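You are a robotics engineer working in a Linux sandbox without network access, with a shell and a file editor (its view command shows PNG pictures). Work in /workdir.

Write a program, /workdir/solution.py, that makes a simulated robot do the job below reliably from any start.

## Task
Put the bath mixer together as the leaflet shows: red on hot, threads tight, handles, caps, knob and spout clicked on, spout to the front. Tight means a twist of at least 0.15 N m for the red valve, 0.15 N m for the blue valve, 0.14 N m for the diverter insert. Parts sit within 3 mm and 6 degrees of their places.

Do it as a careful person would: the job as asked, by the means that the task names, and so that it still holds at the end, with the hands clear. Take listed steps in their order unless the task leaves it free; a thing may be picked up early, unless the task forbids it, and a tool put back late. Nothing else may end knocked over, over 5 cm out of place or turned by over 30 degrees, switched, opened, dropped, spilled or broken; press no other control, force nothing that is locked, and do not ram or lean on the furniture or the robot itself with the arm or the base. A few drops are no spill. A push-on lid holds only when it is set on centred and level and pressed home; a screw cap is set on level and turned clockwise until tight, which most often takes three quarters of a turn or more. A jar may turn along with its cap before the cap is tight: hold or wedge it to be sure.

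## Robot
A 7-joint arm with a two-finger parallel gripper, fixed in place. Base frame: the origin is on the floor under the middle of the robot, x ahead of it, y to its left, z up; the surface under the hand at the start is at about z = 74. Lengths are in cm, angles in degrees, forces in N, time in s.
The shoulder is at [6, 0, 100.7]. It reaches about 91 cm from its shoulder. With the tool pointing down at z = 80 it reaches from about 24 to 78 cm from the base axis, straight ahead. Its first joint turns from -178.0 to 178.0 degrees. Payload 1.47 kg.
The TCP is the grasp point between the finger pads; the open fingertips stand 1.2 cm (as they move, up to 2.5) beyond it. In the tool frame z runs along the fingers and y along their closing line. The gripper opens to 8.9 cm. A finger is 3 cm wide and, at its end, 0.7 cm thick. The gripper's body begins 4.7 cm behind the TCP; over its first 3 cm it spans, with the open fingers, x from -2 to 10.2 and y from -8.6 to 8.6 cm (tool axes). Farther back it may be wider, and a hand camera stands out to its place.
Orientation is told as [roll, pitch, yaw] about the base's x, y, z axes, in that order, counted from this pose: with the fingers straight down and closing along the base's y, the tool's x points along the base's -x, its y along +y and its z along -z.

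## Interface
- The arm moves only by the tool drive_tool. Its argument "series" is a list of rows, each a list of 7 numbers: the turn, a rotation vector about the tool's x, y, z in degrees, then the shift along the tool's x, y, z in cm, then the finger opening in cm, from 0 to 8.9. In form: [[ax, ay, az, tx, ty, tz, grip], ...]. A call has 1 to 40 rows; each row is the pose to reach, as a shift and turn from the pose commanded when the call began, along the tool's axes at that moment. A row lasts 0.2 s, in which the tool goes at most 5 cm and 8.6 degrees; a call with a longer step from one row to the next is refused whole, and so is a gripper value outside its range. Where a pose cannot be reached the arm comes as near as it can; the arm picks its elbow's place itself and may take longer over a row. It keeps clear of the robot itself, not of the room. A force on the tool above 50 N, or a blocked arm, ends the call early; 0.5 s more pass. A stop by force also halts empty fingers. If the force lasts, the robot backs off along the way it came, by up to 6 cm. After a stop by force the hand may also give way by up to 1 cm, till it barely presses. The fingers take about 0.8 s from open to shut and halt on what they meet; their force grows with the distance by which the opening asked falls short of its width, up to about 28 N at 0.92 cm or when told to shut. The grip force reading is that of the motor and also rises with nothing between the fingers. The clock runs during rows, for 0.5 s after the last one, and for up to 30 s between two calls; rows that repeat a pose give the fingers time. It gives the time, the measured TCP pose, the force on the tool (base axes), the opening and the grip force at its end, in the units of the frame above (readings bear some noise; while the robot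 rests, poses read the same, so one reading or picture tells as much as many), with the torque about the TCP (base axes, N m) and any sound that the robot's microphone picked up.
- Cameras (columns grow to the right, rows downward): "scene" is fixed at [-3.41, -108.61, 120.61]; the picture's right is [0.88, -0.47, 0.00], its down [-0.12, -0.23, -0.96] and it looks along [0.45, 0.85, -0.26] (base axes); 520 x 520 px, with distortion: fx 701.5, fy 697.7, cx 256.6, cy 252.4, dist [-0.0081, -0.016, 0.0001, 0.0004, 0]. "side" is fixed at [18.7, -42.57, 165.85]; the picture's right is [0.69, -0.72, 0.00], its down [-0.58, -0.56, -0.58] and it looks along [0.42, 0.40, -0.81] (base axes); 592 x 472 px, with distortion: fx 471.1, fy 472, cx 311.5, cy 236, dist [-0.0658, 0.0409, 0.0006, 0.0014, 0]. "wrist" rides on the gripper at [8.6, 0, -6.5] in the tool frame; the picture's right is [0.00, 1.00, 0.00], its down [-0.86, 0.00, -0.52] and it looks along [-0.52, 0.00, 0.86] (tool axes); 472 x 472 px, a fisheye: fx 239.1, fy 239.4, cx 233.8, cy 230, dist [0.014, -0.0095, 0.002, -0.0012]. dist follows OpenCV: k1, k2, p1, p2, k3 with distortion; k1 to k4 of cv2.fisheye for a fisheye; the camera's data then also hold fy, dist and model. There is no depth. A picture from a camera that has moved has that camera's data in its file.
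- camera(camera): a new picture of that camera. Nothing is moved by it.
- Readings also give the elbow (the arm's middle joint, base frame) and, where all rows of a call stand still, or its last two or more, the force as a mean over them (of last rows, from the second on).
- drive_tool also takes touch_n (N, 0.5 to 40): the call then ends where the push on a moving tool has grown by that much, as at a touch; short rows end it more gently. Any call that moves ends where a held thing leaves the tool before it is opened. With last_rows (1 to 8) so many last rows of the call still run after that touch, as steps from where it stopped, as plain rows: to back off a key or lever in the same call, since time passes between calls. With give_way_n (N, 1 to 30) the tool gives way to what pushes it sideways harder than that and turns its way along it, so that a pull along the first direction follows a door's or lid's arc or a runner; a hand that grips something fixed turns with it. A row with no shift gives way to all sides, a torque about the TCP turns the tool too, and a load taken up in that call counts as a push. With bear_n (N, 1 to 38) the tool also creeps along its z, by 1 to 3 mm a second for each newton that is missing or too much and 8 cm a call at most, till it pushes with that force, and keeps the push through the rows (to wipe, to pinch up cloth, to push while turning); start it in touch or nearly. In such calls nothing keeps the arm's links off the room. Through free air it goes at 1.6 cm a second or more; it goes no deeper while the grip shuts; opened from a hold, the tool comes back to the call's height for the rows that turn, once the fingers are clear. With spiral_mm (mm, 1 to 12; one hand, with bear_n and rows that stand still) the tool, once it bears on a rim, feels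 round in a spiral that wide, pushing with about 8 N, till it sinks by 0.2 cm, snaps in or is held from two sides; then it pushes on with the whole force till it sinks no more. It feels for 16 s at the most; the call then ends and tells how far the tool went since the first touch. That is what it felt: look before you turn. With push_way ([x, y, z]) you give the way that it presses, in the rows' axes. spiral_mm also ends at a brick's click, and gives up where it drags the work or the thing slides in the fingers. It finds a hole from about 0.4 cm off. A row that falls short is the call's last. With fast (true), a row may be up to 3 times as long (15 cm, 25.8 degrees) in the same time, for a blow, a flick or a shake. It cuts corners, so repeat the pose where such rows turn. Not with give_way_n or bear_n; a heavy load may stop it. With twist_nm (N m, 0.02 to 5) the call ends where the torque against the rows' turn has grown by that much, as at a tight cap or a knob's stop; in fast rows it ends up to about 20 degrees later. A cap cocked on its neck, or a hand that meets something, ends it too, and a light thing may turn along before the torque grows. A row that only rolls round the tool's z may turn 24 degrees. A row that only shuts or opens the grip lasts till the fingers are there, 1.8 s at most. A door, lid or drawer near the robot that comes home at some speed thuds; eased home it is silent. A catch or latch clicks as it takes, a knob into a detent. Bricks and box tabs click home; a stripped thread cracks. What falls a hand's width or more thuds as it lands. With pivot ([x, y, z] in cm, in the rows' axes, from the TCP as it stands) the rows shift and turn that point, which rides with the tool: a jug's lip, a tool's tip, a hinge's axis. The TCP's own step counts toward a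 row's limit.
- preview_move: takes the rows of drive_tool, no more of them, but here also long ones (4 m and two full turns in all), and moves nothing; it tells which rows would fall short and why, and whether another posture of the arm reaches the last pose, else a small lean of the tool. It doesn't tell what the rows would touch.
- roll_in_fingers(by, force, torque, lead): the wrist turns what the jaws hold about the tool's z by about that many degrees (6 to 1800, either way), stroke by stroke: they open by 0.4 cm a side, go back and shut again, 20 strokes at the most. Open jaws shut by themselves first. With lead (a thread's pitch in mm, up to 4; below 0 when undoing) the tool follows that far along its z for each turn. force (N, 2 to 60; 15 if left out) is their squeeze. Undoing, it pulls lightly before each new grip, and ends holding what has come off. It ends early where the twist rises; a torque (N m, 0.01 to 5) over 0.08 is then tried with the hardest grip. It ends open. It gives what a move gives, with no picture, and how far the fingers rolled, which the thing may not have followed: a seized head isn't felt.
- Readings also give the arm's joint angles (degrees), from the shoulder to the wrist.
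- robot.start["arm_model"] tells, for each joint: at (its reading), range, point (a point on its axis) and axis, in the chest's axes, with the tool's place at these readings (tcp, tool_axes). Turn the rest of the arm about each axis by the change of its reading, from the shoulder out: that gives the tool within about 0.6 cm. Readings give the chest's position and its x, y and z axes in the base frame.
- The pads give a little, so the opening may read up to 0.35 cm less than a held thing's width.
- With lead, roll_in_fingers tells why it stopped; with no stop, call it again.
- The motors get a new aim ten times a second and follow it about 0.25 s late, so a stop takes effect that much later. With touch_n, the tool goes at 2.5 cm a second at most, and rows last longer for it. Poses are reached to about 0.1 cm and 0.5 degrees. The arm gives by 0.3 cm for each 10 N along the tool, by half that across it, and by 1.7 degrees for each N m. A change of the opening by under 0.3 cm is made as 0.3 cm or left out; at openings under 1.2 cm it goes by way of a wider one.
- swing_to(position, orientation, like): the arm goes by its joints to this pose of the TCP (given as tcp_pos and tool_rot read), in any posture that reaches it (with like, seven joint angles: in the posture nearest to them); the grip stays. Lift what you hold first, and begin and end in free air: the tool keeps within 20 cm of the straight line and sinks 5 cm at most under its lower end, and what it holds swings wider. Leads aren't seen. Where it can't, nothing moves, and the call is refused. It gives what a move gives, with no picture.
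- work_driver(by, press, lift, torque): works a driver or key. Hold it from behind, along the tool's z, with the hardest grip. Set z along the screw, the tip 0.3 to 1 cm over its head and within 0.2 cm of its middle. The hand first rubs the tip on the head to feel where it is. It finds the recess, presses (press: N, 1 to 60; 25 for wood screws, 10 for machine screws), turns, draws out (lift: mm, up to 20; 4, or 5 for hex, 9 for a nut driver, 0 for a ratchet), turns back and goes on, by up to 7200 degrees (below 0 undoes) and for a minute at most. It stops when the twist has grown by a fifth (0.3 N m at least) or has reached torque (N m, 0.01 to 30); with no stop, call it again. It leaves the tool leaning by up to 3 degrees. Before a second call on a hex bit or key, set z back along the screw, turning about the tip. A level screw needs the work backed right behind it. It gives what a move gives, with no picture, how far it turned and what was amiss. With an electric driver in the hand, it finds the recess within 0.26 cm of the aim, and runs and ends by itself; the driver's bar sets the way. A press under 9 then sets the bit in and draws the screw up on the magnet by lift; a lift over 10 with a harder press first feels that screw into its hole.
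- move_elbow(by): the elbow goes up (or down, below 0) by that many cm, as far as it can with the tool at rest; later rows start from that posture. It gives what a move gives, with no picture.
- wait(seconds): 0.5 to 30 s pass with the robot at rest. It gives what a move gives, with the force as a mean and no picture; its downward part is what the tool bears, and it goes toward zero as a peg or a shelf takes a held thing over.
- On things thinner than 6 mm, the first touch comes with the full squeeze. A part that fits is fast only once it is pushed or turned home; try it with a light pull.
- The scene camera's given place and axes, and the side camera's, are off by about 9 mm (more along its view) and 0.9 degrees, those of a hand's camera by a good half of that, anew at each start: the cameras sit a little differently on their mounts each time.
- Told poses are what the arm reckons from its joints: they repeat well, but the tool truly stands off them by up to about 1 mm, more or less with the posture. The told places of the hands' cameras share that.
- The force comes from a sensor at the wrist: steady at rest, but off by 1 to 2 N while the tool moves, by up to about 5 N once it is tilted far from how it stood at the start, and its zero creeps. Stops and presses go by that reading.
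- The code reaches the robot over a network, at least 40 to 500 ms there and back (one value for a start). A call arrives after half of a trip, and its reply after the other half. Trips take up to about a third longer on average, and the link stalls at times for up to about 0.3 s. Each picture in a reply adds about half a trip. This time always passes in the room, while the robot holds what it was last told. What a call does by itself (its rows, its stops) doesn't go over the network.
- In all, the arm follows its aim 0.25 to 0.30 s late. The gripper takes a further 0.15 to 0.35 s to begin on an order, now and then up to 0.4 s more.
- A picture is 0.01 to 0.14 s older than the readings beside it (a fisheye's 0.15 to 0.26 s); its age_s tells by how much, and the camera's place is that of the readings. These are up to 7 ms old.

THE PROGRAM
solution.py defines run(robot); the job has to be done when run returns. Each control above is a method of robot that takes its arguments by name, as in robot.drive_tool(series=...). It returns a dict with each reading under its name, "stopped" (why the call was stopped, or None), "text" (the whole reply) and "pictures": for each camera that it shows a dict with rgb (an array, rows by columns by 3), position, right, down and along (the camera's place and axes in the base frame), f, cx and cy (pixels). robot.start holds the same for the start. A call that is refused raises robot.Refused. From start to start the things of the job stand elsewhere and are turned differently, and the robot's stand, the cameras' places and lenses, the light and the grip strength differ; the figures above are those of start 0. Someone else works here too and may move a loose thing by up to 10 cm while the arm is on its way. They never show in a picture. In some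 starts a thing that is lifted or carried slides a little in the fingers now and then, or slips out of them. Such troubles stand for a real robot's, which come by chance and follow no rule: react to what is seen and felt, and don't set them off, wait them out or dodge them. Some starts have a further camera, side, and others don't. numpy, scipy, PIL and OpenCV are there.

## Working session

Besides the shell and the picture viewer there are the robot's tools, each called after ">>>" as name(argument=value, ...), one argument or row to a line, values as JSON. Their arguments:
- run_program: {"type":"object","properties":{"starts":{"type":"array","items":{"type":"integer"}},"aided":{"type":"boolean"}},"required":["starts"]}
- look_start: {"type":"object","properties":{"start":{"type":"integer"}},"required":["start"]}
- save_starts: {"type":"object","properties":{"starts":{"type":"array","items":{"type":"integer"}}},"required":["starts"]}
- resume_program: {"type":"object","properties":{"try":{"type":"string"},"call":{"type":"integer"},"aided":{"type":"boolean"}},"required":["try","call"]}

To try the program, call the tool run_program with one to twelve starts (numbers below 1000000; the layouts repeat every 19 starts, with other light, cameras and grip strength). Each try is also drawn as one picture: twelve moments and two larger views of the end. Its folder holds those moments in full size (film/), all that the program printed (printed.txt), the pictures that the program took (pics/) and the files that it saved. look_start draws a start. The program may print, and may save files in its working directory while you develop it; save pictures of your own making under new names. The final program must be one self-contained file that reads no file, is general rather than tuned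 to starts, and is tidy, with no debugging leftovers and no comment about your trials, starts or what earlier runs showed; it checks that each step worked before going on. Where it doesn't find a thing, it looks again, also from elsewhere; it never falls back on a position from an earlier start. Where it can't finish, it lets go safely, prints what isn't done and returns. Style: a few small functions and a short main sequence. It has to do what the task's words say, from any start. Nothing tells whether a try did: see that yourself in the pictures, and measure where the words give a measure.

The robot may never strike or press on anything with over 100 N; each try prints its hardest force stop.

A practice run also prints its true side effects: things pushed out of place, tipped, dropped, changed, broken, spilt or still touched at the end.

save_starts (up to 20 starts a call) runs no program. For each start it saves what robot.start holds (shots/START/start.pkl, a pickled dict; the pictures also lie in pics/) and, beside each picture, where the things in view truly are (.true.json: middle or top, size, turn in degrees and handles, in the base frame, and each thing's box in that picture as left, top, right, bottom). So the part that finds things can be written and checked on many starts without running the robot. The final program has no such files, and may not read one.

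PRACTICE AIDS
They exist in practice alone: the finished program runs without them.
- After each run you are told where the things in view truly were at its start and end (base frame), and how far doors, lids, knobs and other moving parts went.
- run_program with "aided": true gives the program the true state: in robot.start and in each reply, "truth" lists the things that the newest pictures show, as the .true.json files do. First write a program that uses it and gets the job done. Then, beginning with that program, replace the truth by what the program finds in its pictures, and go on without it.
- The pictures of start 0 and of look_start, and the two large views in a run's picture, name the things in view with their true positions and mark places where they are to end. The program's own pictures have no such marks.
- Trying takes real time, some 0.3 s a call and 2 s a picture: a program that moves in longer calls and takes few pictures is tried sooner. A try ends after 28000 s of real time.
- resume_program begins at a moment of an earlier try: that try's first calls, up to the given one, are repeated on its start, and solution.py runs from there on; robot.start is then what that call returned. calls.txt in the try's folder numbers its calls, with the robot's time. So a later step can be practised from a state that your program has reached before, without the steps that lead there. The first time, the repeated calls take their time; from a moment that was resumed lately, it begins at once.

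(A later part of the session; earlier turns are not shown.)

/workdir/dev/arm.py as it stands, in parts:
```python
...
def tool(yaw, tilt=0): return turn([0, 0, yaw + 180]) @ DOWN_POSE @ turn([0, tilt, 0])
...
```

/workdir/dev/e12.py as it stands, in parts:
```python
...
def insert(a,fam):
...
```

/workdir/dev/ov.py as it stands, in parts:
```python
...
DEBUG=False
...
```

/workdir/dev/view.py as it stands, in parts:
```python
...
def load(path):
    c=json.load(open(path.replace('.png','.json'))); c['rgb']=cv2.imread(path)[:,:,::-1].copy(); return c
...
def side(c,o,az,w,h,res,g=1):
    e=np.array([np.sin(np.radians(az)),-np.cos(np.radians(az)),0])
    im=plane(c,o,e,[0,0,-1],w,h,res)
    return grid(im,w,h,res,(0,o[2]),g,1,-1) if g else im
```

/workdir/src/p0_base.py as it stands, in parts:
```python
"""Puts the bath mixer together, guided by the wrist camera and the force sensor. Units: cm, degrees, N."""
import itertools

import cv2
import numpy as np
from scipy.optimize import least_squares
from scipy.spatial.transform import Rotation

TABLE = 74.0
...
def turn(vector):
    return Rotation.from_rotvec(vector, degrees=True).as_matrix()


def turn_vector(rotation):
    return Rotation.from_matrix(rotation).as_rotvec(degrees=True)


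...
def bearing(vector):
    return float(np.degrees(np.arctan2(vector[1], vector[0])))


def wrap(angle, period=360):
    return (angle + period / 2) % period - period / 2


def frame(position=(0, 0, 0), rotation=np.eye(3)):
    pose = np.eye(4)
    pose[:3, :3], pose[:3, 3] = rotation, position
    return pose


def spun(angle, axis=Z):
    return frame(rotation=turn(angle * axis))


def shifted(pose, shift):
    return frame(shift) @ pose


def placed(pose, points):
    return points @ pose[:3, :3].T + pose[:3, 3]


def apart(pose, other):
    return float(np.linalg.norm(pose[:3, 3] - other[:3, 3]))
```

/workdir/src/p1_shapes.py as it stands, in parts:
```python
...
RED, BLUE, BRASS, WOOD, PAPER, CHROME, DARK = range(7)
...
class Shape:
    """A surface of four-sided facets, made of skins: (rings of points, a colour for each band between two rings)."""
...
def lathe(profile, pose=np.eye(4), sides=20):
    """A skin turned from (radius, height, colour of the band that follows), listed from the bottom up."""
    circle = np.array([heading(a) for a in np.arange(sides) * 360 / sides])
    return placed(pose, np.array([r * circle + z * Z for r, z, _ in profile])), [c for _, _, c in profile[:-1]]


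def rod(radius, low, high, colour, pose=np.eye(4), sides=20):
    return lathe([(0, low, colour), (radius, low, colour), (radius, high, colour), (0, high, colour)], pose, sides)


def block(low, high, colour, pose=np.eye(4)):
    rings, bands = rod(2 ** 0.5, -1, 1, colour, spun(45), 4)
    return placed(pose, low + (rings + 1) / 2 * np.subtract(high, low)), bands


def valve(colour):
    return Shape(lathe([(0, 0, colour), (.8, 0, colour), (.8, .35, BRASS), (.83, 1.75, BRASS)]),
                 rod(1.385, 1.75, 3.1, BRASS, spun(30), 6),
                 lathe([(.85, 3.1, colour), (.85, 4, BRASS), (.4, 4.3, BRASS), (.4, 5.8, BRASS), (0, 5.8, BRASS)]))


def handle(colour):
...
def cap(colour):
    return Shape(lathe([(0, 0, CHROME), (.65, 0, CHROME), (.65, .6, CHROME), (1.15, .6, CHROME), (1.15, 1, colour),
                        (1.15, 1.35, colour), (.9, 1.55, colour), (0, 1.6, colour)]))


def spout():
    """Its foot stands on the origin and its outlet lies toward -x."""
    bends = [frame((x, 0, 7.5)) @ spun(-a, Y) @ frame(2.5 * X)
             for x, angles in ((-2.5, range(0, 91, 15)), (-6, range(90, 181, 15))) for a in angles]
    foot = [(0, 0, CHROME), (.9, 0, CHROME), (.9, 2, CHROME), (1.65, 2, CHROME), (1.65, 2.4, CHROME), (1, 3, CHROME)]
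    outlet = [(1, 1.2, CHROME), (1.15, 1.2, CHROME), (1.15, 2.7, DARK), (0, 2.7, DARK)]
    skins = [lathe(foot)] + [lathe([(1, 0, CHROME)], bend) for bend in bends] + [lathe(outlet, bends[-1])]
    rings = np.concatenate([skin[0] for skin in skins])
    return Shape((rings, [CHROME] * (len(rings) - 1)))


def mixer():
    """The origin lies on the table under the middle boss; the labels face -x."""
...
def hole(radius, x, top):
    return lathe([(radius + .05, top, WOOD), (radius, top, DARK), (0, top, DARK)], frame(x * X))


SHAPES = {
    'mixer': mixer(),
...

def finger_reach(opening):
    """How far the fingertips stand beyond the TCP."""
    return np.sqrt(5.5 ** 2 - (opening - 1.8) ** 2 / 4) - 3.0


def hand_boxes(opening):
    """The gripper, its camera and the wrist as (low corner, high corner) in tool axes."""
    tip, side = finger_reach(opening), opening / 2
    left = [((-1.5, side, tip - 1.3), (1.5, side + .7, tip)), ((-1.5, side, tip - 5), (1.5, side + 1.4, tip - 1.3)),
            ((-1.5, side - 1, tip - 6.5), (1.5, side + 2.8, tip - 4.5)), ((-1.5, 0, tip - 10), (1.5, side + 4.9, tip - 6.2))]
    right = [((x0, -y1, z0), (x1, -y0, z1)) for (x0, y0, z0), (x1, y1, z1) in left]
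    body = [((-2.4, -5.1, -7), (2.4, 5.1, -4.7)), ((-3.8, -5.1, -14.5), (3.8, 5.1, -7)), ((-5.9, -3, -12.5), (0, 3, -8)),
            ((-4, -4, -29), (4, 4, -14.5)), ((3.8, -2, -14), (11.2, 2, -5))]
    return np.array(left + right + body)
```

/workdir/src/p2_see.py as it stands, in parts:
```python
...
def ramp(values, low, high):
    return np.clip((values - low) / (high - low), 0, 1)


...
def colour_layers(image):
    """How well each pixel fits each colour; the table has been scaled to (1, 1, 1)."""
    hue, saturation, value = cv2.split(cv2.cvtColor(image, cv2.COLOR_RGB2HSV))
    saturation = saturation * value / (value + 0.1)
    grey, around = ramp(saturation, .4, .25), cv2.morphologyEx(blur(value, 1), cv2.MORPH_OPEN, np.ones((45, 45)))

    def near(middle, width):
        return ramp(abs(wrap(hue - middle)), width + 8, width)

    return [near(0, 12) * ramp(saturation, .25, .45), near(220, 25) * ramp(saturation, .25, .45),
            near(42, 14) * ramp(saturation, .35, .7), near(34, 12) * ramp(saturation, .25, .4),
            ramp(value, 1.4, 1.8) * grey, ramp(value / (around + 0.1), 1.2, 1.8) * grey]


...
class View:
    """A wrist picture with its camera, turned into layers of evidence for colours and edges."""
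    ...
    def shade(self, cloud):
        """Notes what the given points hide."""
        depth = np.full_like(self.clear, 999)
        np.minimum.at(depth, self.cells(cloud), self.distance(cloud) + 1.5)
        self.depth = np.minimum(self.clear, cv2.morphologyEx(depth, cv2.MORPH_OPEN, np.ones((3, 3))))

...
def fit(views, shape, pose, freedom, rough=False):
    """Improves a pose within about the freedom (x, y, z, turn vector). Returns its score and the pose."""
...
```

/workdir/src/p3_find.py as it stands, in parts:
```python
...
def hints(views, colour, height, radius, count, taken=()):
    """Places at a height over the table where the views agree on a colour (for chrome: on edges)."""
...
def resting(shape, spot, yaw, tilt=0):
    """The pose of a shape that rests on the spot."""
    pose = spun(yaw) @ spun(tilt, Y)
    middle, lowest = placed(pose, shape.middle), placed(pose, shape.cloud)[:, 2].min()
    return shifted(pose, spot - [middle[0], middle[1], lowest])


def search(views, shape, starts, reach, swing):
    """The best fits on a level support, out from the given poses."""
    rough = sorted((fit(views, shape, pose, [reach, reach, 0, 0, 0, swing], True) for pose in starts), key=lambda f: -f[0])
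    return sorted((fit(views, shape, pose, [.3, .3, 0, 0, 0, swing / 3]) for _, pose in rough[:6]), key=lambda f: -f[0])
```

>>> run_program(
  starts=[5,24,43,62],
  aided=true,
)

```text
start 5: the program ran to its end; ended at 176 s after 61 calls; force stops 1, the hardest at 57 N; side effects: none; picture: runs/017_start5/film.png
truly, at the start (base frame, cm): chrome shroud middle [39.6, 4.6, 75.1], turned -176.0 degrees; chrome shroud middle [66.4, 45.2, 75.1], turned -179.0 degrees; spout ring middle [72.2, 7.4, 74.5], turned -160.0 degrees; red valve middle [37.7, 19.3, 75.2], turned 14.0 degrees; blue valve middle [59.1, 26.6, 75.2], turned 65.0 degrees; red cross handle middle [52.2, -27.4, 75.3], turned -53.0 degrees; blue cross handle middle [69.7, -31.4, 75.3], turned -34.0 degrees; red index cap middle [47.1, -1.6, 74.8], turned 89.0 degrees; blue index cap middle [39.5, -11.2, 74.8], turned 79.0 degrees; diverter insert middle [47.7, 7.9, 75.2], turned 147.0 degrees; diverter knob middle [60.4, 34.8, 75.2], turned 20.0 degrees; swan spout middle [65.8, -21.2, 80.5], turned -89.0 degrees; spout holder middle [66.0, -21.2, 76.9], turned -89.0 degrees
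truly, at the end (base frame, cm): chrome shroud middle [39.6, 4.6, 75.1], turned -176.0 degrees; chrome shroud middle [66.4, 45.2, 75.1], turned -179.0 degrees; spout ring middle [72.2, 7.4, 74.5], turned -160.0 degrees; red valve middle [37.7, 19.3, 75.2], turned 14.0 degrees; blue valve middle [59.1, 26.6, 75.2], turned 65.0 degrees; red cross handle middle [52.2, -27.4, 75.3], turned -53.0 degrees; blue cross handle middle [69.7, -31.4, 75.3], turned -34.0 degrees; red index cap middle [47.1, -1.6, 74.8], turned 89.0 degrees; blue index cap middle [39.5, -11.2, 74.8], turned 79.0 degrees; diverter insert middle [66.6, -1.0, 83.6], turned 169.0 degrees; diverter knob middle [57.7, 41.5, 75.2], turned 36.0 degrees; swan spout middle [65.8, -21.2, 80.5], turned -89.0 degrees; spout holder middle [66.0, -21.2, 76.9], turned -89.0 degrees; leaflet middle [91.4, 7.8, 87.3], turned -96.0 degrees; valve holder middle [59.0, 19.0, 75.2], turned -90.0 degrees
0.04, 0.01, 0.01]
opening: 3.72
gripper_force: 0.0
joint angles: [23.4, 36.7, -31.7, 90.0, 22.5, 59.9, 165.4]
elbow: [26.4, 5.81, 121.51]
chest position: [-0.0, -0.01, 100.71]
chest axes: [[1.0, 0.0, 0.0], [0.0, 1.0, 0.0], [0.0, 0.0, 1.0]]
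fingers rolled: 900.0
strokes: 6
   truth diverter insert [([66.6, -1.0, 83.6], -13.0, 0)]
 t 132.8 p [66.58, -0.99, 85.59] r [-0.9, -0.2, 171.8] F [0.2, 0.2, -0.2] T [-0.02, 0.05, 0.01] o 3.64 gf 0.0 the twist at the wrist rose to the torque asked for {'mean force': [0.12, 0.41, -0.21], 'fingers rolled': 182.0, 'strokes': 5}

gripper_force: 0.0
joint angles: [-0.6, 32.5, -0.8, 90.8, 1.6, 56.9, 6.1]
elbow: [26.19, -0.29, 122.59]
chest position: [-0.0, -0.01, 100.71]
chest axes: [[1.0, 0.0, 0.0], [0.0, 1.0, 0.0], [0.0, 0.0, 1.0]]
fingers rolled: 182.0
strokes: 5
stopped: the twist at the wrist rose to the torque asked for
   truth diverter insert [([66.6, -1.0, 83.6], 169.0, 0)]
picked [60.35, 34.85, 77.76] F [0.05, 0.03, -0.01] o 0.0  
knob [66.53, -0.96, 88.02] F [-0.3, 0.2, 0.7] o 0.0 stopped in row 8: the force on the tool changed by as much a 
[66.57 -1.05 84.26]
   truth diverter knob [([57.7, 41.5, 75.2], 36.0, 0)]
 [66.54, -0.96, 88.01] F [-1.2, 0.3, 3.0] o 0.0  
 [66.55, -0.96, 88.0] F [-3.0, 0.4, 6.0] o 0.0  
 [66.57, -0.96, 87.99] F [-4.6, 0.2, 8.9] o 0.0  
 [66.58, -0.98, 87.98] F [-6.3, 0.3, 11.8] o 0.0  
 [66.59, -0.97, 87.97] F [-8.3, 0.4, 15.0] o 0.0  
   truth diverter knob [([57.7, 41.5, 75.2], 36.0, 0)]
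top [66.56, -0.96, 88.0] F [-0.1, -0.1, 0.7] o 0.0 stopped in row 2: the force on the tool changed by as much a {'stops so far': '1, the hardest at 57 N'}
 press 10 [66.58, -0.95, 88.0] F [-0.3, 0.1, 0.8] o 0.0 stopped in row 3: the force on the tool changed by as much a {'stops so far': '1, the hardest at 57 N'}
   truth diverter knob [([57.7, 41.5, 75.2], 36.0, 0)]
 press 20 [66.67, -0.97, 88.02] F [-1.0, 0.3, 2.1] o 0.0 stopped in row 4: the force on the tool changed by as much a {'stops so far': '1, the hardest at 57 N'}
   truth diverter knob [([57.7, 41.5, 75.2], 36.0, 0)]
 press 30 [66.62, -0.95, 88.01] F [-1.6, 0.0, 3.9] o 0.0 stopped in row 6: the force on the tool changed by as much a {'stops so far': '1, the hardest at 57 N'}
   truth diverter knob [([57.7, 41.5, 75.2], 36.0, 0)]
 press 40 [66.71, -0.95, 88.02] F [-2.1, -0.3, 4.4] o 0.0 stopped in row 7: the force on the tool changed by as much a {'stops so far': '1, the hardest at 57 N'}
   truth diverter knob [([57.7, 41.5, 75.2], 36.0, 0)]

start 24: the program ran to its end; ended at 80 s after 59 calls; force stops 0; side effects: none; picture: runs/017_start24/film.png
truly, at the start (base frame, cm): chrome shroud middle [39.6, 4.6, 75.1], turned -176.0 degrees; chrome shroud middle [66.4, 45.2, 75.1], turned -179.0 degrees; spout ring middle [72.2, 7.4, 74.5], turned -160.0 degrees; red valve middle [37.7, 19.3, 75.2], turned 14.0 degrees; blue valve middle [59.1, 26.6, 75.2], turned 65.0 degrees; red cross handle middle [52.2, -27.4, 75.3], turned -53.0 degrees; blue cross handle middle [69.7, -31.4, 75.3], turned -34.0 degrees; red index cap middle [47.1, -1.6, 74.8], turned 89.0 degrees; blue index cap middle [39.5, -11.2, 74.8], turned 79.0 degrees; diverter insert middle [47.7, 7.9, 75.2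], turned 147.0 degrees; diverter knob middle [60.4, 34.8, 75.2], turned 20.0 degrees; swan spout middle [65.8, -21.2, 80.5], turned -89.0 degrees; valve holder middle [59.0, 19.0, 75.2], turned -90.0 degrees
truly, at the end (base frame, cm): chrome shroud middle [39.6, 4.6, 75.1], turned -176.0 degrees; chrome shroud middle [66.4, 45.2, 75.1], turned -179.0 degrees; spout ring middle [72.2, 7.4, 74.5], turned -160.0 degrees; red valve middle [37.7, 19.3, 75.2], turned 14.0 degrees; blue valve middle [59.1, 26.6, 75.2], turned 65.0 degrees; red cross handle middle [52.2, -27.4, 75.3], turned -53.0 degrees; blue cross handle middle [69.7, -31.4, 75.3], turned -34.0 degrees; red index cap middle [47.1, -1.6, 74.8], turned 89.0 degrees; blue index cap middle [39.5, -11.2, 74.8], turned 79.0 degrees; diverter insert middle [42.0, 16.8, 75.2], turned -9.0 degrees; diverter knob middle [66.7, -0.9, 84.0], turned -15.0 degrees; swan spout middle [65.8, -21.2, 80.5], turned -89.0 degrees; spout holder middle [66.0, -21.2, 76.9], turned -89.0 degrees; leaflet middle [91.4, 7.8, 87.3], turned -96.0 degrees; valve holder middle [59.0, 19.0, 75.2], turned -90.0 degrees
 [48.71, 7.28, 78.19] F [-0.6, -0.3, 0.9] o 4.04 stopped in row 1: the force on the tool changed by as much a 
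 [48.71, 7.29, 78.22] F [-1.27, 0.08, 1.51] o 0.0  
 t 16.5 p [63.58, -0.99, 94.12] r [0.4, 64.9, -179.5] F [0.2, 0.0, -0.2] T [0.02, -0.03, 0.01] o 0.0 gf 20.5  
 [63.7, -0.97, 86.71] F [0.1, -0.6, 0.3] o 0.0  
   truth diverter insert [([42.0, 16.8, 75.2], -9.0, 90)]
 [63.66, -0.99, 85.16] F [-0.3, -0.3, 2.0] o 0.0  
[66.62 -1.01 81.86]
   truth diverter insert [([42.0, 16.8, 75.2], -9.0, 90)]
 [66.6, -1.0, 86.11] F [-0.1, -0.1, 0.1] o 4.0  
 t 36.6 p [66.6, -1.0, 86.13] r [-0.1, 0.0, 179.8] F [0.1, -0.3, -0.1] T [0.04, 0.01, 0.01] o 0.0 gf 22.8 the jaws are shut, and hold nothing {'mean force': [0.05, -0.14, 0.19], 'fingers rolled': 0.0, 'strokes': 0}
.01]
opening: 0.0
gripper_force: 22.8
joint angles: [-0.7, 32.1, -0.3, 90.5, 0.3, 57.4, -0.9]
elbow: [26.02, -0.29, 122.69]
chest position: [-0.01, 0.01, 100.7]
chest axes: [[1.0, 0.0, 0.0], [0.0, 1.0, 0.0], [0.0, 0.0, 1.0]]
fingers rolled: 0.0
strokes: 0
stopped: the jaws are shut, and hold nothing
   truth diverter insert [([42.0, 16.8, 75.2], -9.0, 90)]
picked [60.39, 34.82, 77.68] F [-0.28, -0.09, 0.11] o 2.36  
knob [66.64, -0.92, 86.91] F [0.2, 0.3, -0.2] o 2.36  
[66.64 -0.94 83.23]
   truth diverter knob [([66.6, -0.9, 84.3], -11.0, 0)]
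 [66.63, -0.9, 86.71] F [0.4, 0.2, 0.0] o 2.36  
 [66.66, -0.91, 86.63] F [-0.1, 0.2, 2.1] o 2.36  
 [66.67, -0.92, 86.63] F [-2.1, 0.1, 5.6] o 2.36  
 [66.69, -0.92, 86.63] F [-3.6, -0.1, 8.4] o 2.36  
 [66.69, -0.92, 86.63] F [-4.0, 1.3, 10.8] o 2.36  
   truth diverter knob [([66.7, -1.0, 84.0], -11.0, 0)]
top [66.58, -1.02, 87.64] F [-0.1, 0.1, 0.5] o 0.0 stopped in row 5: the force on the tool changed by as much a 
 press 10 [66.63, -1.0, 87.64] F [0.1, 0.0, 0.3] o 0.0 stopped in row 3: the force on the tool changed by as much a 
   truth diverter knob [([66.7, -0.9, 84.0], -15.0, 0)]
 press 20 [66.64, -1.0, 87.61] F [0.0, -0.4, 0.7] o 0.0 stopped in row 4: the force on the tool changed by as much a 
   truth diverter knob [([66.7, -0.9, 84.0], -15.0, 0)]
 press 30 [66.69, -1.0, 87.66] F [-1.6, 0.2, 3.9] o 0.0 stopped in row 6: the force on the tool changed by as much a 
   truth diverter knob [([66.7, -0.9, 84.0], -15.0, 2)]
 press 40 [66.98, -0.94, 87.68] F [-2.1, 0.0, 3.7] o 0.0 stopped in row 8: the force on the tool changed by as much a 
   truth diverter knob [([66.8, -0.9, 84.0], -15.0, 3)]

start 43: the program ran to its end; ended at 74 s after 58 calls; force stops 0; side effects: none; picture: runs/017_start43/film.png
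truly, at the start (base frame, cm): chrome shroud middle [39.6, 4.6, 75.1], turned -176.0 degrees; chrome shroud middle [66.4, 45.2, 75.1], turned -179.0 degrees; spout ring middle [72.2, 7.4, 74.5], turned -160.0 degrees; red valve middle [37.7, 19.3, 75.2], turned 14.0 degrees; blue valve middle [59.1, 26.6, 75.2], turned 65.0 degrees; red cross handle middle [52.2, -27.4, 75.3], turned -53.0 degrees; blue cross handle middle [69.7, -31.4, 75.3], turned -34.0 degrees; red index cap middle [47.1, -1.6, 74.8], turned 89.0 degrees; blue index cap middle [39.5, -11.2, 74.8], turned 79.0 degrees; diverter insert middle [47.7, 7.9, 75.2], turned 147.0 degrees; diverter knob middle [60.4, 34.8, 75.2], turned 20.0 degrees; swan spout middle [65.8, -21.2, 80.5], turned -89.0 degrees; valve holder middle [59.0, 19.0, 75.2], turned -90.0 degrees
truly, at the end (base frame, cm): chrome shroud middle [39.6, 4.6, 75.1], turned -176.0 degrees; chrome shroud middle [66.4, 45.2, 75.1], turned -179.0 degrees; spout ring middle [72.5, 7.8, 74.5], turned -165.0 degrees; red valve middle [37.7, 19.3, 75.2], turned 14.0 degrees; blue valve middle [59.1, 26.6, 75.2], turned 65.0 degrees; red cross handle middle [52.2, -27.4, 75.3], turned -53.0 degrees; blue cross handle middle [69.7, -31.4, 75.3], turned -34.0 degrees; red index cap middle [47.1, -1.6, 74.8], turned 89.0 degrees; blue index cap middle [39.5, -11.2, 74.8], turned 79.0 degrees; diverter insert middle [47.7, 7.9, 75.2], turned 147.0 degrees; diverter knob middle [60.4, 34.8, 75.2], turned 20.0 degrees; swan spout middle [58.0, -1.0, 86.5], turned -90.0 degrees; valve holder middle [59.0, 19.0, 75.2], turned -90.0 degrees; spout holder middle [65.9, -21.2, 76.9], turned -89.0 degrees; leaflet middle [91.4, 7.8, 87.3], turned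 -96.0 degrees
picked [72.18, 7.41, 76.58] F [-0.05, 0.37, 0.22] o 3.88  
ring [61.98, -1.03, 85.26] F [-0.4, 0.2, 0.3] o 0.0 stopped in row 5: the force on the tool changed by as much a 
[62.   -1.04 82.68]
   truth spout ring [([72.5, 7.8, 74.5], -165.0, 0)]
 [62.0, -1.03, 85.26] F [0.0, 0.1, 2.0] o 0.0  
 [62.0, -1.03, 85.26] F [-2.2, 0.2, 5.7] o 0.0  
 [62.0, -1.03, 85.26] F [-3.2, 0.0, 7.5] o 0.0  
 [62.0, -1.03, 85.26] F [-5.0, 0.0, 10.7] o 0.0  
   truth spout ring [([72.5, 7.8, 74.5], -165.0, 0)]
picked [68.35, -21.19, 85.03] F [-0.36, 0.35, -0.2] o 2.0  
   truth swan spout [([65.8, -21.2, 95.4], -89.0, 1)]
spout [60.56, -1.07, 91.15] F [0.1, 0.5, -0.2] o 2.0 stopped in row 10: the force on the tool changed by as much  
[62.07 -1.03 81.12]
   truth swan spout [([58.0, -1.0, 86.6], -90.0, 1)]
 [60.57, -1.07, 91.15] F [-0.5, 0.6, 2.0] o 2.0  
 [60.54, -1.08, 91.14] F [-0.5, 1.0, 4.5] o 2.0  
 [60.59, -1.05, 91.13] F [-2.7, 0.8, 8.3] o 2.0  
 [60.58, -1.05, 91.13] F [-3.2, 1.1, 11.0] o 2.0  
 [60.6, -1.04, 91.12] F [-4.3, 1.6, 13.5] o 2.0  
 [60.67, -1.01, 91.14] F [-5.8, 1.4, 16.8] o 2.0  
 [60.69, -1.02, 91.13] F [-6.2, 1.6, 19.1] o 2.0  
 [60.77, -1.03, 91.1] F [-6.2, 1.4, 21.4] o 2.0  
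   truth swan spout [([57.8, -1.0, 86.5], -90.0, 3)]
   truth swan spout [([57.8, -1.0, 86.5], -90.0, 3)]
top [59.51, -0.99, 94.05] F [0.0, 0.3, 1.0] o 0.0 stopped in row 6: the force on the tool changed by as much a 
 press 10 [59.56, -0.95, 94.02] F [-0.5, 0.2, 1.0] o 0.0 stopped in row 3: the force on the tool changed by as much a 
   truth swan spout [([57.8, -0.9, 86.5], -90.0, 3)]
 press 20 [59.56, -0.97, 93.97] F [-0.7, 0.2, 0.9] o 0.0 stopped in row 5: the force on the tool changed by as much a {'heard': 'snap'}
   truth swan spout [([58.0, -1.0, 86.5], -90.0, 0)]

start 62: the program crashed; ended at 187 s after 55 calls; force stops 0; side effects: none; picture: runs/017_start62/film.png
truly, at the start (base frame, cm): chrome shroud middle [39.6, 4.6, 75.1], turned -176.0 degrees; chrome shroud middle [66.4, 45.2, 75.1], turned -179.0 degrees; spout ring middle [72.2, 7.4, 74.5], turned -160.0 degrees; red valve middle [37.7, 19.3, 75.2], turned 14.0 degrees; blue valve middle [59.1, 26.6, 75.2], turned 65.0 degrees; red cross handle middle [52.2, -27.4, 75.3], turned -53.0 degrees; blue cross handle middle [69.7, -31.5, 75.3], turned -34.0 degrees; red index cap middle [47.1, -1.7, 74.8], turned 89.0 degrees; blue index cap middle [39.5, -11.2, 74.8], turned 79.0 degrees; diverter insert middle [47.7, 7.9, 75.2], turned 147.0 degrees; diverter knob middle [60.4, 34.8, 75.2], turned 20.0 degrees; swan spout middle [65.8, -21.2, 80.5], turned -89.0 degrees
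truly, at the end (base frame, cm): 
ingers rolled': 900.0, 'strokes': 6}
33, 0.66, 0.51]
torque: [-0.09, -0.05, 0.02]
opening: 3.6
gripper_force: 0.0
joint angles: [36.8, 29.2, -35.4, 101.9, 20.6, 55.7, 168.3]
elbow: [22.32, 8.38, 124.21]
chest position: [-0.01, 0.01, 100.71]
chest axes: [[1.0, 0.0, 0.0], [0.0, 1.0, 0.0], [0.0, 0.0, 1.0]]
fingers rolled: 900.0
strokes: 6
   truth red valve [([62.0, 6.5, 84.2], -25.0, 0)]
 t 138.2 p [62.0, 6.46, 85.71] r [0.4, -1.1, 62.6] F [0.0, 0.5, 0.4] T [-0.06, 0.01, 0.0] o 3.64 gf 0.1 the twist at the wrist rose to the torque asked for {'mean force': [-0.03, 0.2, 0.39], 'fingers rolled': 499.0, 'strokes': 5}
ipper_force: 0.1
joint angles: [29.1, 26.7, -26.2, 103.2, 15.8, 53.3, 113.2]
elbow: [22.3, 6.39, 124.78]
chest position: [-0.01, 0.01, 100.71]
chest axes: [[1.0, 0.0, 0.0], [0.0, 1.0, 0.0], [0.0, 0.0, 1.0]]
fingers rolled: 499.0
strokes: 5
stopped: the twist at the wrist rose to the torque asked for
   truth red valve [([62.0, 6.5, 83.9], 155.0, 0)]
picked [39.68, 4.55, 76.83] F [-0.49, 0.04, 0.39] o 4.08  
shroud [62.11, 6.47, 85.65] F [-0.6, 0.3, 0.7] o 4.08 stopped in row 11: the force on the tool changed by as much  
[62.04  6.53 82.82]
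picked [52.18, -27.41, 77.23] F [-0.11, 0.33, 0.22] o 4.72  
handle [62.04, 6.45, 89.22] F [-0.4, 0.3, 0.9] o 0.0 stopped in row 15: the force on the tool changed by as much  
[62.04  6.47 85.99]
   truth red cross handle []
handle [62.05, 6.45, 89.22] F [-0.8, 0.4, 0.9] o 0.0 stopped in row 4: the force on the tool changed by as much a 
[62.05  6.47 85.99]
   truth red cross handle []
   truth red cross handle []
Traceback (most recent call last):
  File "solution.py", line 149, in run
    [lambda:insert(a,1),lambda:insert(a,2),lambda:spout(a),lambda:valve(a)][k%4]()
    ~~~~~~~~~~~~~~~~~~~~~~~~~~~~~~~~~~~~~~~~~~~~~~~~~~~~~~~~~~~~~~~~~~~~~~~~~~~~^^
  File "solution.py", line 149, in <lambda>
    [lambda:insert(a,1),lambda:insert(a,2),lambda:spout(a),lambda:valve(a)][k%4]()
                                                                  ~~~~~^^^
  File "solution.py", line 146, in valve
    a.jaws(6.2); t=a.true('red cross handle'); push(a,port+UP*(t[0]['centre'][2]+1.3-82.75),'red cross handle')
                                                               ~^^^
IndexError: list index out of range
```

```bash
cd /workdir/runs; head -c 1800 017_start5/printed.txt; echo ...; cut -c1-150 017_start5/calls.txt | sed -n '1,40p'; echo; cut -c1-170 017_start43/calls.txt | sed -n '1,16p'; echo; cut -c1-170 017_start62/calls.txt | sed -n '34,52p'
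```

```text
 [48.98, 7.12, 77.13] F [0.4, 0.3, -0.1] o 4.0  
 [48.97, 7.11, 77.14] F [0.35, 0.21, 0.09] o 2.47  
 t 19.7 p [64.77, -0.51, 94.37] r [0.3, -45.1, -15.3] F [0.0, 0.3, -0.6] T [-0.07, -0.03, -0.02] o 2.47 gf 27.6  
 [64.76, -0.53, 87.03] F [-0.3, 0.4, -0.8] o 2.47  
   truth diverter insert [([66.6, -0.9, 85.5], 166.0, 0)]
 [64.76, -0.59, 85.52] F [-0.5, 0.2, -0.3] o 2.47 stopped in row 10: the force on the tool changed by as much  
[66.61 -1.08 81.92]
   truth diverter insert [([66.6, -1.0, 84.0], 166.0, 0)]
 [66.6, -1.0, 86.02] F [0.0, -0.1, -0.1] o 4.03  
 t 91.3 p [66.57, -1.0, 85.63] r [1.1, 0.1, -0.2] F [0.0, 0.2, 0.1] T [-0.04, 0.01, 0.01] o 3.72 gf 0.0  {'mean force': [-0.07, 0.18, -0.18], 'fingers rolled': 900.0, 'strokes': 6}
.07, 0.18, -0.18]
torque: [-0.04, 0.01, 0.01]
opening: 3.72
gripper_force: 0.0
joint angles: [23.4, 36.7, -31.7, 90.0, 22.5, 59.9, 165.4]
elbow: [26.4, 5.81, 121.51]
chest position: [-0.0, -0.01, 100.71]
chest axes: [[1.0, 0.0, 0.0], [0.0, 1.0, 0.0], [0.0, 0.0, 1.0]]
fingers rolled: 900.0
strokes: 6
   truth diverter insert [([66.6, -1.0, 83.6], -13.0, 0)]
 t 132.8 p [66.58, -0.99, 85.59] r [-0.9, -0.2, 171.8] F [0.2, 0.2, -0.2] T [-0.02, 0.05, 0.01] o 3.64 gf 0.0 the twist at the wrist rose to the torque asked for {'mean force': [0.12, 0.41, -0.21], 'fingers rolled': 182.0, 'strokes': 5}

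gripper_force: 0.0
joint angles: [-0.6, 32.5, -0.8, 90.8, 1.6, 56.9, 6.1]
elbow: [26.19, -0.29, 122.59]
chest position: [-0.0, -0.01, 100.71]
chest axes: [[1.0, 0.0, 0.0], [0.0, 1.0, 0.0], [0.0, 0.0, 1.0]]
fingers rolled: 182.0
strokes: 5
stopped: the twist at the wrist rose to the torque asked for
   truth diverter insert [([66.6, -1.0, 83.6], 169.0, 0)]
picked [60.35, 34.85, 77.76] F [0.05, 0.03, -0.01] o 0.0  
knob [66.53, -0.96, 88.02] F [-0.3, 0.2,...
1 2.0 s drive_tool
2 8.8 s swing_to
3 10.4 s drive_tool
4 10.5 s camera
5 12.5 s drive_tool
6 14.3 s drive_tool
7 14.4 s camera
8 16.4 s drive_tool
9 16.5 s camera
10 19.7 s swing_to
11 23.5 s drive_tool
12 23.5 s camera
13 23.6 s camera
14 26.2 s drive_tool
15 26.2 s camera
16 27.9 s drive_tool
17 28.0 s camera
18 29.6 s drive_tool
19 32.2 s swing_to
20 36.5 s drive_tool
21 36.6 s camera
22 91.3 s roll_in_fingers
23 91.3 s camera
24 132.8 s roll_in_fingers
25 132.8 s camera
26 134.1 s drive_tool
27 135.7 s drive_tool
28 136.7 s drive_tool
29 137.9 s drive_tool
30 139.5 s swing_to
31 141.3 s drive_tool
32 143.3 s drive_tool
33 145.1 s drive_tool
34 145.2 s camera
35 147.4 s drive_tool
36 149.7 s swing_to
37 149.8 s camera
38 152.9 s drive_tool
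39 155.1 s drive_tool
40 155.1 s camera

1 1.1 s drive_tool
2 3.0 s drive_tool
3 6.5 s swing_to
4 8.2 s drive_tool
5 10.4 s drive_tool
6 12.2 s drive_tool
7 12.4 s camera
8 14.1 s drive_tool
9 15.7 s swing_to
10 15.8 s camera
11 18.1 s drive_tool
12 19.8 s drive_tool
13 19.9 s camera
14 20.1 s camera
15 21.3 s drive_tool
16 22.4 s drive_tool

34 157.1 s swing_to
35 159.7 s drive_tool
36 162.6 s drive_tool
37 164.4 s drive_tool
38 166.0 s drive_tool
39 167.6 s drive_tool
40 169.9 s swing_to
41 172.5 s drive_tool
42 174.5 s drive_tool
43 176.3 s drive_tool
44 176.3 s camera
45 178.4 s drive_tool
46 179.9 s swing_to
47 179.9 s camera
48 183.6 s drive_tool
49 183.7 s camera
50 183.8 s camera
51 185.2 s drive_tool
52 185.2 s camera
```

View /workdir/runs/017_start62/film.png

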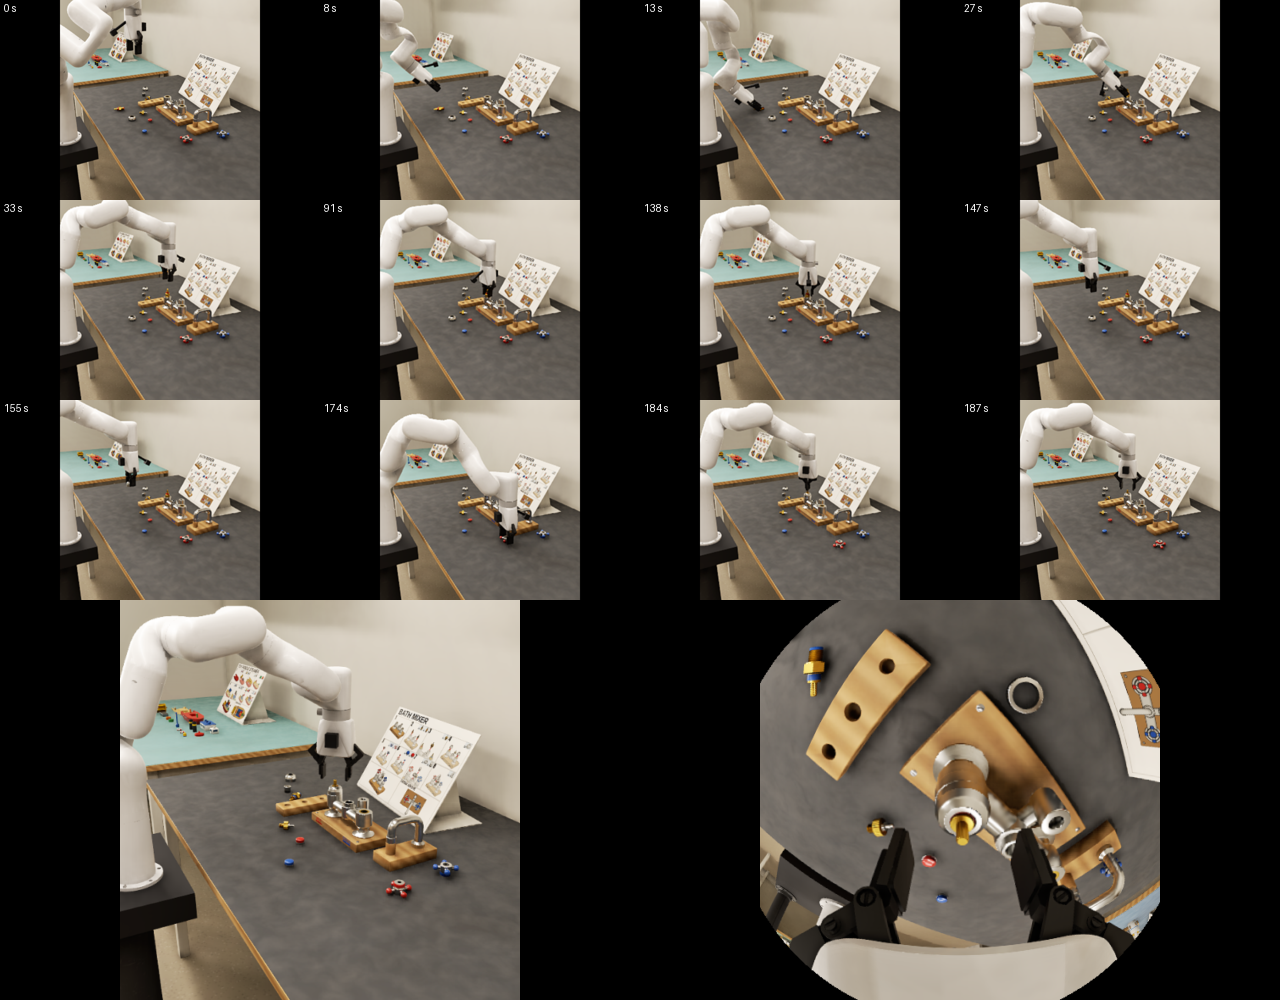

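```bash
cd /workdir/src; cat > p4_arm.py <<'E'


# ---------------------------------------------------------------- the arm

LEVEL = np.diag([-1.0, 1.0, -1.0])


def pointing(yaw, lean=0):
    """A tool that points down with its camera toward the yaw, the fingers leaning toward the camera's side."""
    return spun(yaw) @ spun(-lean, Y) @ spun(180, X)


def outward(position):
    return bearing(position - 6 * X)


class Arm:
    def __init__(self, robot):
        self.robot, self.model, self.asked = robot, robot.start['arm_model'], 8.9
        self.chest = frame(robot.start['chest position'], np.array(robot.start['chest axes']).T)
        self.note(robot.start)

    def note(self, reply):
        rotation = Rotation.from_euler('xyz', reply['tool_rot'], degrees=True).as_matrix() @ LEVEL
        self.pose, self.joints = frame(reply['tcp_pos'], rotation), np.array(reply['joint angles'])
        self.opening, self.stopped = reply['opening'], reply['stopped'] if 'stopped' in reply else None
        self.heard = str(reply.get('heard', ''))
        if DEBUG: DEBUG.note(reply)
        return reply

    def forward(self, joints):
        """The tool's pose at these joint angles, with a point and the direction of each joint's axis."""
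        pose, points, axes = self.chest, [], []
        turns = turn(np.array(self.model['axis']) * (joints - self.model['at'])[:, None])
        for point, axis, rotation in zip(np.array(self.model['point']), self.model['axis'], turns):
            points.append(placed(pose, point))
            axes.append(pose[:3, :3] @ axis)
            pose = pose @ frame(point - rotation @ point, rotation)
        return pose @ frame(self.model['tcp'], np.array(self.model['tool_axes']).T), np.array(points), np.array(axes)

    def posture(self, goal, like=None):
        """Joint angles that reach the goal with room to spare and the elbow up, or None."""
        swivel = outward(placed(goal, -25 * Z))
        joints = np.array([swivel, 15, 0, 100, 0, 60, wrap(swivel - bearing(goal[:3, 1]) - 90)] if like is None else like)
        low, high = np.array(self.model['range']).T
        for _ in range(25):
            pose, points, axes = self.forward(joints)
            error = np.r_[(goal - pose)[:3, 3] / 30, np.radians(turn_vector(goal[:3, :3] @ pose[:3, :3].T))]
            if np.linalg.norm(error) < 2e-3:
                joints[6] = wrap(joints[6])
                roomy = (joints > low + 8).all() and (joints < high - 8).all() and joints[3] < 143
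                return joints if roomy or like is not None else None
            slopes = np.vstack([np.cross(axes, pose[:3, 3] - points).T / 30, axes.T]) * [1, 1, 0, 1, 1, 1, 1]
            change = slopes.T @ np.linalg.solve(slopes @ slopes.T + 1e-3 * np.eye(6), error)
            joints = joints + np.clip(np.degrees(change), -20, 20)
        return None

    def swing(self, goal, joints):
        angles = Rotation.from_matrix(goal[:3, :3] @ LEVEL).as_euler('xyz', degrees=True)
        self.note(self.robot.swing_to(position=goal[:3, 3].tolist(), orientation=angles.tolist(), like=joints.tolist()))

    def drive(self, rows, **options):
        return self.note(self.robot.drive_tool(series=[[*map(float, row), self.asked] for row in rows], **options))

    def go(self, goal, step=3.0, **options):
        """Moves in a straight line. Tells whether the tool got there."""
        change = np.linalg.inv(self.pose) @ goal
        move = np.r_[turn_vector(change[:3, :3]), change[:3, 3]]
        count = int(min(39, 1 + max(np.linalg.norm(move[:3]) / 8, np.linalg.norm(move[3:]) / step)))
        self.drive(np.minimum(np.arange(1, count + 2) / count, 1)[:, None] * move, **options)
        return apart(self.pose, goal) < 0.2

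    def feel(self, goal, force=4, step=0.5):
        """Moves gently until it gets there (True) or has been stopped twice at the same place (False)."""
        for _ in range(5):
            before = self.pose
            if self.go(goal, step, touch_n=force):
                return True
            if apart(self.pose, before) < 0.12:
                break
        return False

    def jaws(self, opening):
        self.asked = float(np.clip(opening, 0, 8.9))
        self.drive(np.zeros((2, 6)))

    def view(self):
        view = View(self.robot.camera(camera='wrist')['pictures']['wrist'], self.pose, self.opening)
        if DEBUG: DEBUG.view(view)
        return view
E
cd ../dev; python3 - <<'E'
import pickle,numpy as np
d=pickle.load(open('/workdir/shots/3/start.pkl','rb')); print(d.keys()); m=d['arm_model']; print({k:m[k] for k in ('at','range')})
from ov import *
exec(open('/workdir/src/p4_arm.py').read())
class R: start=d
a=Arm(R)
for x in (30,36,60,70,74,76,77,78):
    t=time.time(); print(x,a.posture(frame([x,0,77])@pointing(0)),a.posture(frame([x,0,95])@pointing(0)),round(time.time()-t,3))
print(a.posture(frame([62,0,85])@pointing(0,65)),a.posture(frame([62,0,85])@pointing(150,-45)),a.posture(frame([40,0,77])@pointing(0,45)),a.posture(frame([79.6,-33.6,77])@pointing(-25,30)),a.posture(frame([50,0,77])@pointing(90,45)),a.posture(frame([50,0,77])@pointing(160,45)))
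E
```

```text
dict_keys(['stopped', 'text', 'time', 'tcp_pos', 'tool_rot', 'ft_force', 'torque', 'opening', 'gripper_force', 'joint angles', 'elbow', 'chest position', 'chest axes', 'pictures', 'arm_model'])
{'at': [-102.51, -52.21, 71.89, 101.62, 49.16, 96.73, 147.13], 'range': [[-175.0, 175.0], [-116.0, 118.0], [-175.0, 175.0], [-3.0, 181.0], [-175.0, 175.0], [-95.0, 178.0], [-175.0, 175.0]]}
30 None None 0.005
36 None None 0.004
60 [ -0.03  29.46   0.   111.97   0.01  38.57  -0.02] [ -0.04  14.11   0.   102.07   0.    63.82  -0.02] 0.002
70 [-0.03 46.39  0.   82.42  0.01 51.19 -0.02] [-0.03 35.56  0.   70.13  0.01 74.31 -0.01] 0.002
74 [-0.03 55.54  0.   65.92  0.01 58.54 -0.01] [-0.03 48.52  0.   48.5   0.01 82.97 -0.01] 0.003
76 [-0.03 61.57  0.   54.92  0.01 63.5  -0.01] None 0.008
77 [-0.03 65.42  0.   47.88  0.01 66.69 -0.01] None 0.008
78 [-0.03 71.2   0.   37.25  0.01 71.54 -0.01] None 0.008
[ -0.05  33.48   0.   142.93  -0.03 -61.42   0.  ] [  2.4   15.55   0.   126.7  -95.88  22.4  -59.46] None [-24.54  67.64   0.    55.8   -0.52  26.55   0.89] [ -18.11   26.64    0.    122.95   50.85   60.08 -146.29] None
```

```bash
cd /workdir/src; sed -i 's/and joints\[3\] < 143/and joints[3] > 42/; s/for _ in range(25):/for _ in range(40):/; s/reply\[.stopped.\] if .stopped. in reply else None/reply["stopped"]/' p4_arm.py; sed -i "s/reply\[\"stopped\"\]/reply['stopped']/" p4_arm.py
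python3 - <<'E'
s=open('p1_shapes.py').read()
s=s.replace("((-4, -4, -29), (4, 4, -14.5)), ((3.8, -2, -14), (11.2, 2, -5))]","((3.8, -2, -14), (11.2, 2, -5)), ((-4, -4, -21), (4, 4, -14.5)), ((-7, -7, -34), (7, 7, -21))]")
i=s.index("SHAPES = {"); j=s.index("def finger_reach")
s=s[:i]+'''@dataclass
class Thing:
    shape: Shape
    colour: int                 # what gives it away from afar
    tilt: int = 0               # how it usually rests: upright or on its side
    repeat: int = 0             # the turn about its axis after which it looks the same; 0 if it is round
    width: float = 0            # between the fingers
    holds: tuple = ()           # two points that the pads must cover, and the directions they may close from
    low: float = 0              # the fingers stay this far over its bottom when it goes on
    seat: tuple = ()            # where its bottom ends, in the mixer's frame; y counts toward the hot side
    entry: float = 0            # how far over the seat it is still free
    start: float = 0            # how far over the seat it comes to rest before it is screwed or pressed home


def band(low, high, spins=range(0, 360, 15)):
    return ((low * Z, high * Z, spins),)


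def side_parts(name, colour, y):
    return {f'{name} valve': Thing(valve(colour), colour, 90, 60, 2.6, band(2.1, 2.8), 1.25, (0, y, 7), 5.8 - 4.05, .8),
            f'{name} handle': Thing(handle(colour), colour, 0, 90, 4.7, band(1.7, 1.7, range(45, 360, 90)), .3,
                                    (0, y, 11.2), 1.6),
            f'{name} cap': Thing(cap(colour), colour, 0, 0, 2.25, band(.9, 1.2), .6, (0, y, 13.35), .45, .1),
            f'{name} shroud': Thing(shroud(), CHROME, 0, 0, 4.1, band(.7, 1), .3, (0, y, 8.8), 4)}


SPOUT_HOLDS = tuple((np.array([x - .5, 0, z]), np.array([x + .5, 0, z]), (0, 180)) for x, z in
                    ((-1.5, 9.3), (-4.2, 10), (-7, 9.3))) + band(5.5, 6.5, (0, 90, 180, 270))
THINGS = {
    'mixer': Thing(mixer(), WOOD, repeat=360),
    'leaflet': Thing(Shape(block((0, -21, 0), (.2, 21, 29.7), PAPER, spun(27, Y))), PAPER, repeat=360),
    'valve holder': Thing(Shape(block((-8.5, -2.8, 0), (8.5, 2.8, 2.4), WOOD),
                                *[hole(.9, x, 2.4) for x in (-5.8, 0, 5.8)]), WOOD, repeat=180),
    'spout holder': Thing(Shape(block((-7.2, -3.4, 0), (7.2, 3.4, 3), WOOD), rod(1.1, 3, 5.8, WOOD, frame(-4.6 * X))),
                          WOOD, repeat=360),
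    'spout': Thing(spout(), CHROME, 0, 360, 2.0, SPOUT_HOLDS, 3.5, (0, 0, 7), 1.75, .1),
    **side_parts('red', RED, 7.5), **side_parts('blue', BLUE, -7.5),
    'insert': Thing(insert(), BRASS, 90, 0, 2.5, band(1.6, 2.3), 1.05, (4.6, 0, 7.55), 1.2, .4),
    'ring': Thing(ring(), CHROME, 0, 0, 3.9, band(.55, .75), .2, (0, 0, 7.6), 1.15),
    'knob': Thing(knob(), CHROME, 0, 0, 2.35, band(1.75, 2.05), .5, (4.6, 0, 10.3), 1.35),
}
SHAPES = {name: thing.shape for name, thing in THINGS.items()}


'''+s[j:]
s=s.replace("def spout():",'''def insert():
    return Shape(lathe([(0, 0, BRASS), (.65, 0, BRASS), (.65, 1.3, BRASS), (1.25, 1.3, BRASS), (1.25, 2.7, BRASS),
                        (.3, 2.7, CHROME), (.3, 4.1, CHROME), (0, 4.1, CHROME)]))


def shroud():
    return Shape(lathe([(.9, 1, DARK), (1.7, 0, CHROME), (2.05, 0, CHROME), (2.05, 1.2, CHROME), (1.87, 1.6, CHROME),
                        (1.35, 2.2, CHROME), (.9, 2.2, DARK), (.9, 1.6, DARK)]))


def ring():
    return Shape(lathe([(1.41, .9, CHROME), (1.41, 0, CHROME), (1.95, 0, CHROME), (1.95, 1, CHROME), (1.41, 1, CHROME),
                        (1.41, .9, CHROME)]))


def knob():
    return Shape(lathe([(0, 0, DARK), (1, 0, DARK), (1, .5, CHROME), (1, 1.7, CHROME), (1.2, 1.7, CHROME),
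                        (1.2, 2.1, CHROME), (1.05, 2.35, CHROME), (0, 2.4, CHROME)]))


def spout():''').replace("5.8 - 4.05","1.75")
open('p1_shapes.py','w').write(s)
s=open('p0_base.py').read().replace("import itertools\n","import itertools\nfrom dataclasses import dataclass\n"); open('p0_base.py','w').write(s)

s=open('p3_find.py').read()
s=s[:s.index("def search(")]+'''def search(views, shape, starts, reach, swing):
    """The best fit on a level support, out from the given poses: (score, pose)."""
    rough = sorted((fit(views, shape, pose, [reach, reach, 0, 0, 0, swing], True) for pose in starts), key=lambda f: -f[0])
    return [fit(views, shape, pose, [.3, .3, 0, 0, 0, swing / 3]) for _, pose in rough[:6]]


def overlap(shape, pose, taken):
    """The share of the shape's outline that lies on things already found."""
    if taken is None:
        return 0
    return np.mean(taken.query(placed(pose, shape.cloud[::7]), distance_upper_bound=.4)[0] < .4)


def find(views, name, known):
    """Looks for a thing among those already known. Returns (score, pose)."""
    thing, shape = THINGS[name], SHAPES[name]
    taken = [placed(pose, SHAPES[other].cloud) for other, pose in known.items()]
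    if name == 'mixer':
        spots = hints(views, WOOD, 2.2, 4, 2)
        starts = [resting(shape, spot + [x, y, 0], 0) for spot in spots for x in (-3, 0, 3) for y in range(-9, 10, 3)]
        found = search(views, shape, starts, 1.5, 3)
    elif name == 'leaflet':
        starts = [frame((x, y, TABLE)) @ spun(yaw) for x in (76, 84) for y in (-12, 0, 12) for yaw in (-15, 0, 15)]
        found = search(views, shape, starts, 5, 8)
    elif name == 'spout':
        found = search(views, shape, [known['spout holder'] @ frame((3.8, 0, 1))], .3, 3)
    else:
        size = np.ptp(shape.cloud, axis=0)
        spots = hints(views, thing.colour, size[2] * .7 if thing.tilt == 0 else 1.2, min(size[:2]) / 3,
                      10 if thing.colour == CHROME else 5, taken)
        yaws = range(0, 360 if thing.tilt else max(thing.repeat, 1), 20 if thing.colour == WOOD else 30)
        starts = [resting(shape, spot, yaw, thing.tilt) for spot in spots for yaw in yaws]
        found = search(views, shape, starts, 2 if thing.colour == WOOD else .7, 10 * (len(yaws) > 1))
    tree = cKDTree(np.vstack(taken)) if taken else None
    return max(((score - overlap(shape, pose, tree), pose) for score, pose in found), key=lambda f: f[0], default=(0, None))


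def find_all(views, known):
    """Adds the poses of all things that the views show to the known ones."""
    known = dict(known)
    for name in THINGS:
        if name not in known:
            score, pose = find(views, name, known)
            if DEBUG: DEBUG.found(name, score, pose)
            if score > 0.25:
                known[name] = pose
        if name in ('mixer', 'spout'):
            for view in views:
                view.shade(np.vstack([placed(pose, SHAPES[other].cloud) for other, pose in known.items()]))
    return known
'''
open('p3_find.py','w').write(s)
s=open('p0_base.py').read().replace("from scipy.spatial.transform","from scipy.spatial import cKDTree\nfrom scipy.spatial.transform"); open('p0_base.py','w').write(s)
s=open('p2_see.py').read().replace("near(42, 14) * ramp(saturation, .35, .7)","near(42, 14) * ramp(saturation, .5, .7)"); open('p2_see.py','w').write(s)
E
cat > p5_plan.py <<'E'


# ---------------------------------------------------------------- planning grips and ways

CORNERS = np.array(list(itertools.product((0, 1), repeat=3)))


def clearance(tool, boxes, cloud, floor=True):
    """The least distance from boxes that ride on the tool to the cloud and to the table, up to 3 cm."""
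    local = (cloud - tool[:3, 3]) @ tool[:3, :3]
    local = local[((local > boxes.min((0, 1)) - 3) & (local < boxes.max((0, 1)) + 3)).all(1)]
    outside = np.maximum(np.maximum(boxes[:, :1] - local, local - boxes[:, 1:]), 0)
    lowest = placed(tool, boxes[:, CORNERS, [0, 1, 2]])[2 * (not floor):, :, 2].min() - TABLE
    return min(np.sqrt((outside ** 2).sum(-1).min(initial=9)), lowest + 0.7 * (not floor) * 0)


def room(tool, opening, cloud):
    """The hand's clearance at a pose and on the way straight down to it."""
    boxes = hand_boxes(opening)
    lowest = placed(tool, boxes[4 - 0:, CORNERS, [0, 1, 2]])[..., 2].min()
    return min(clearance(shifted(tool, rise * Z), boxes, cloud, False) for rise in (0, 2, 5))
E
echo
```

```text
(no output)
```

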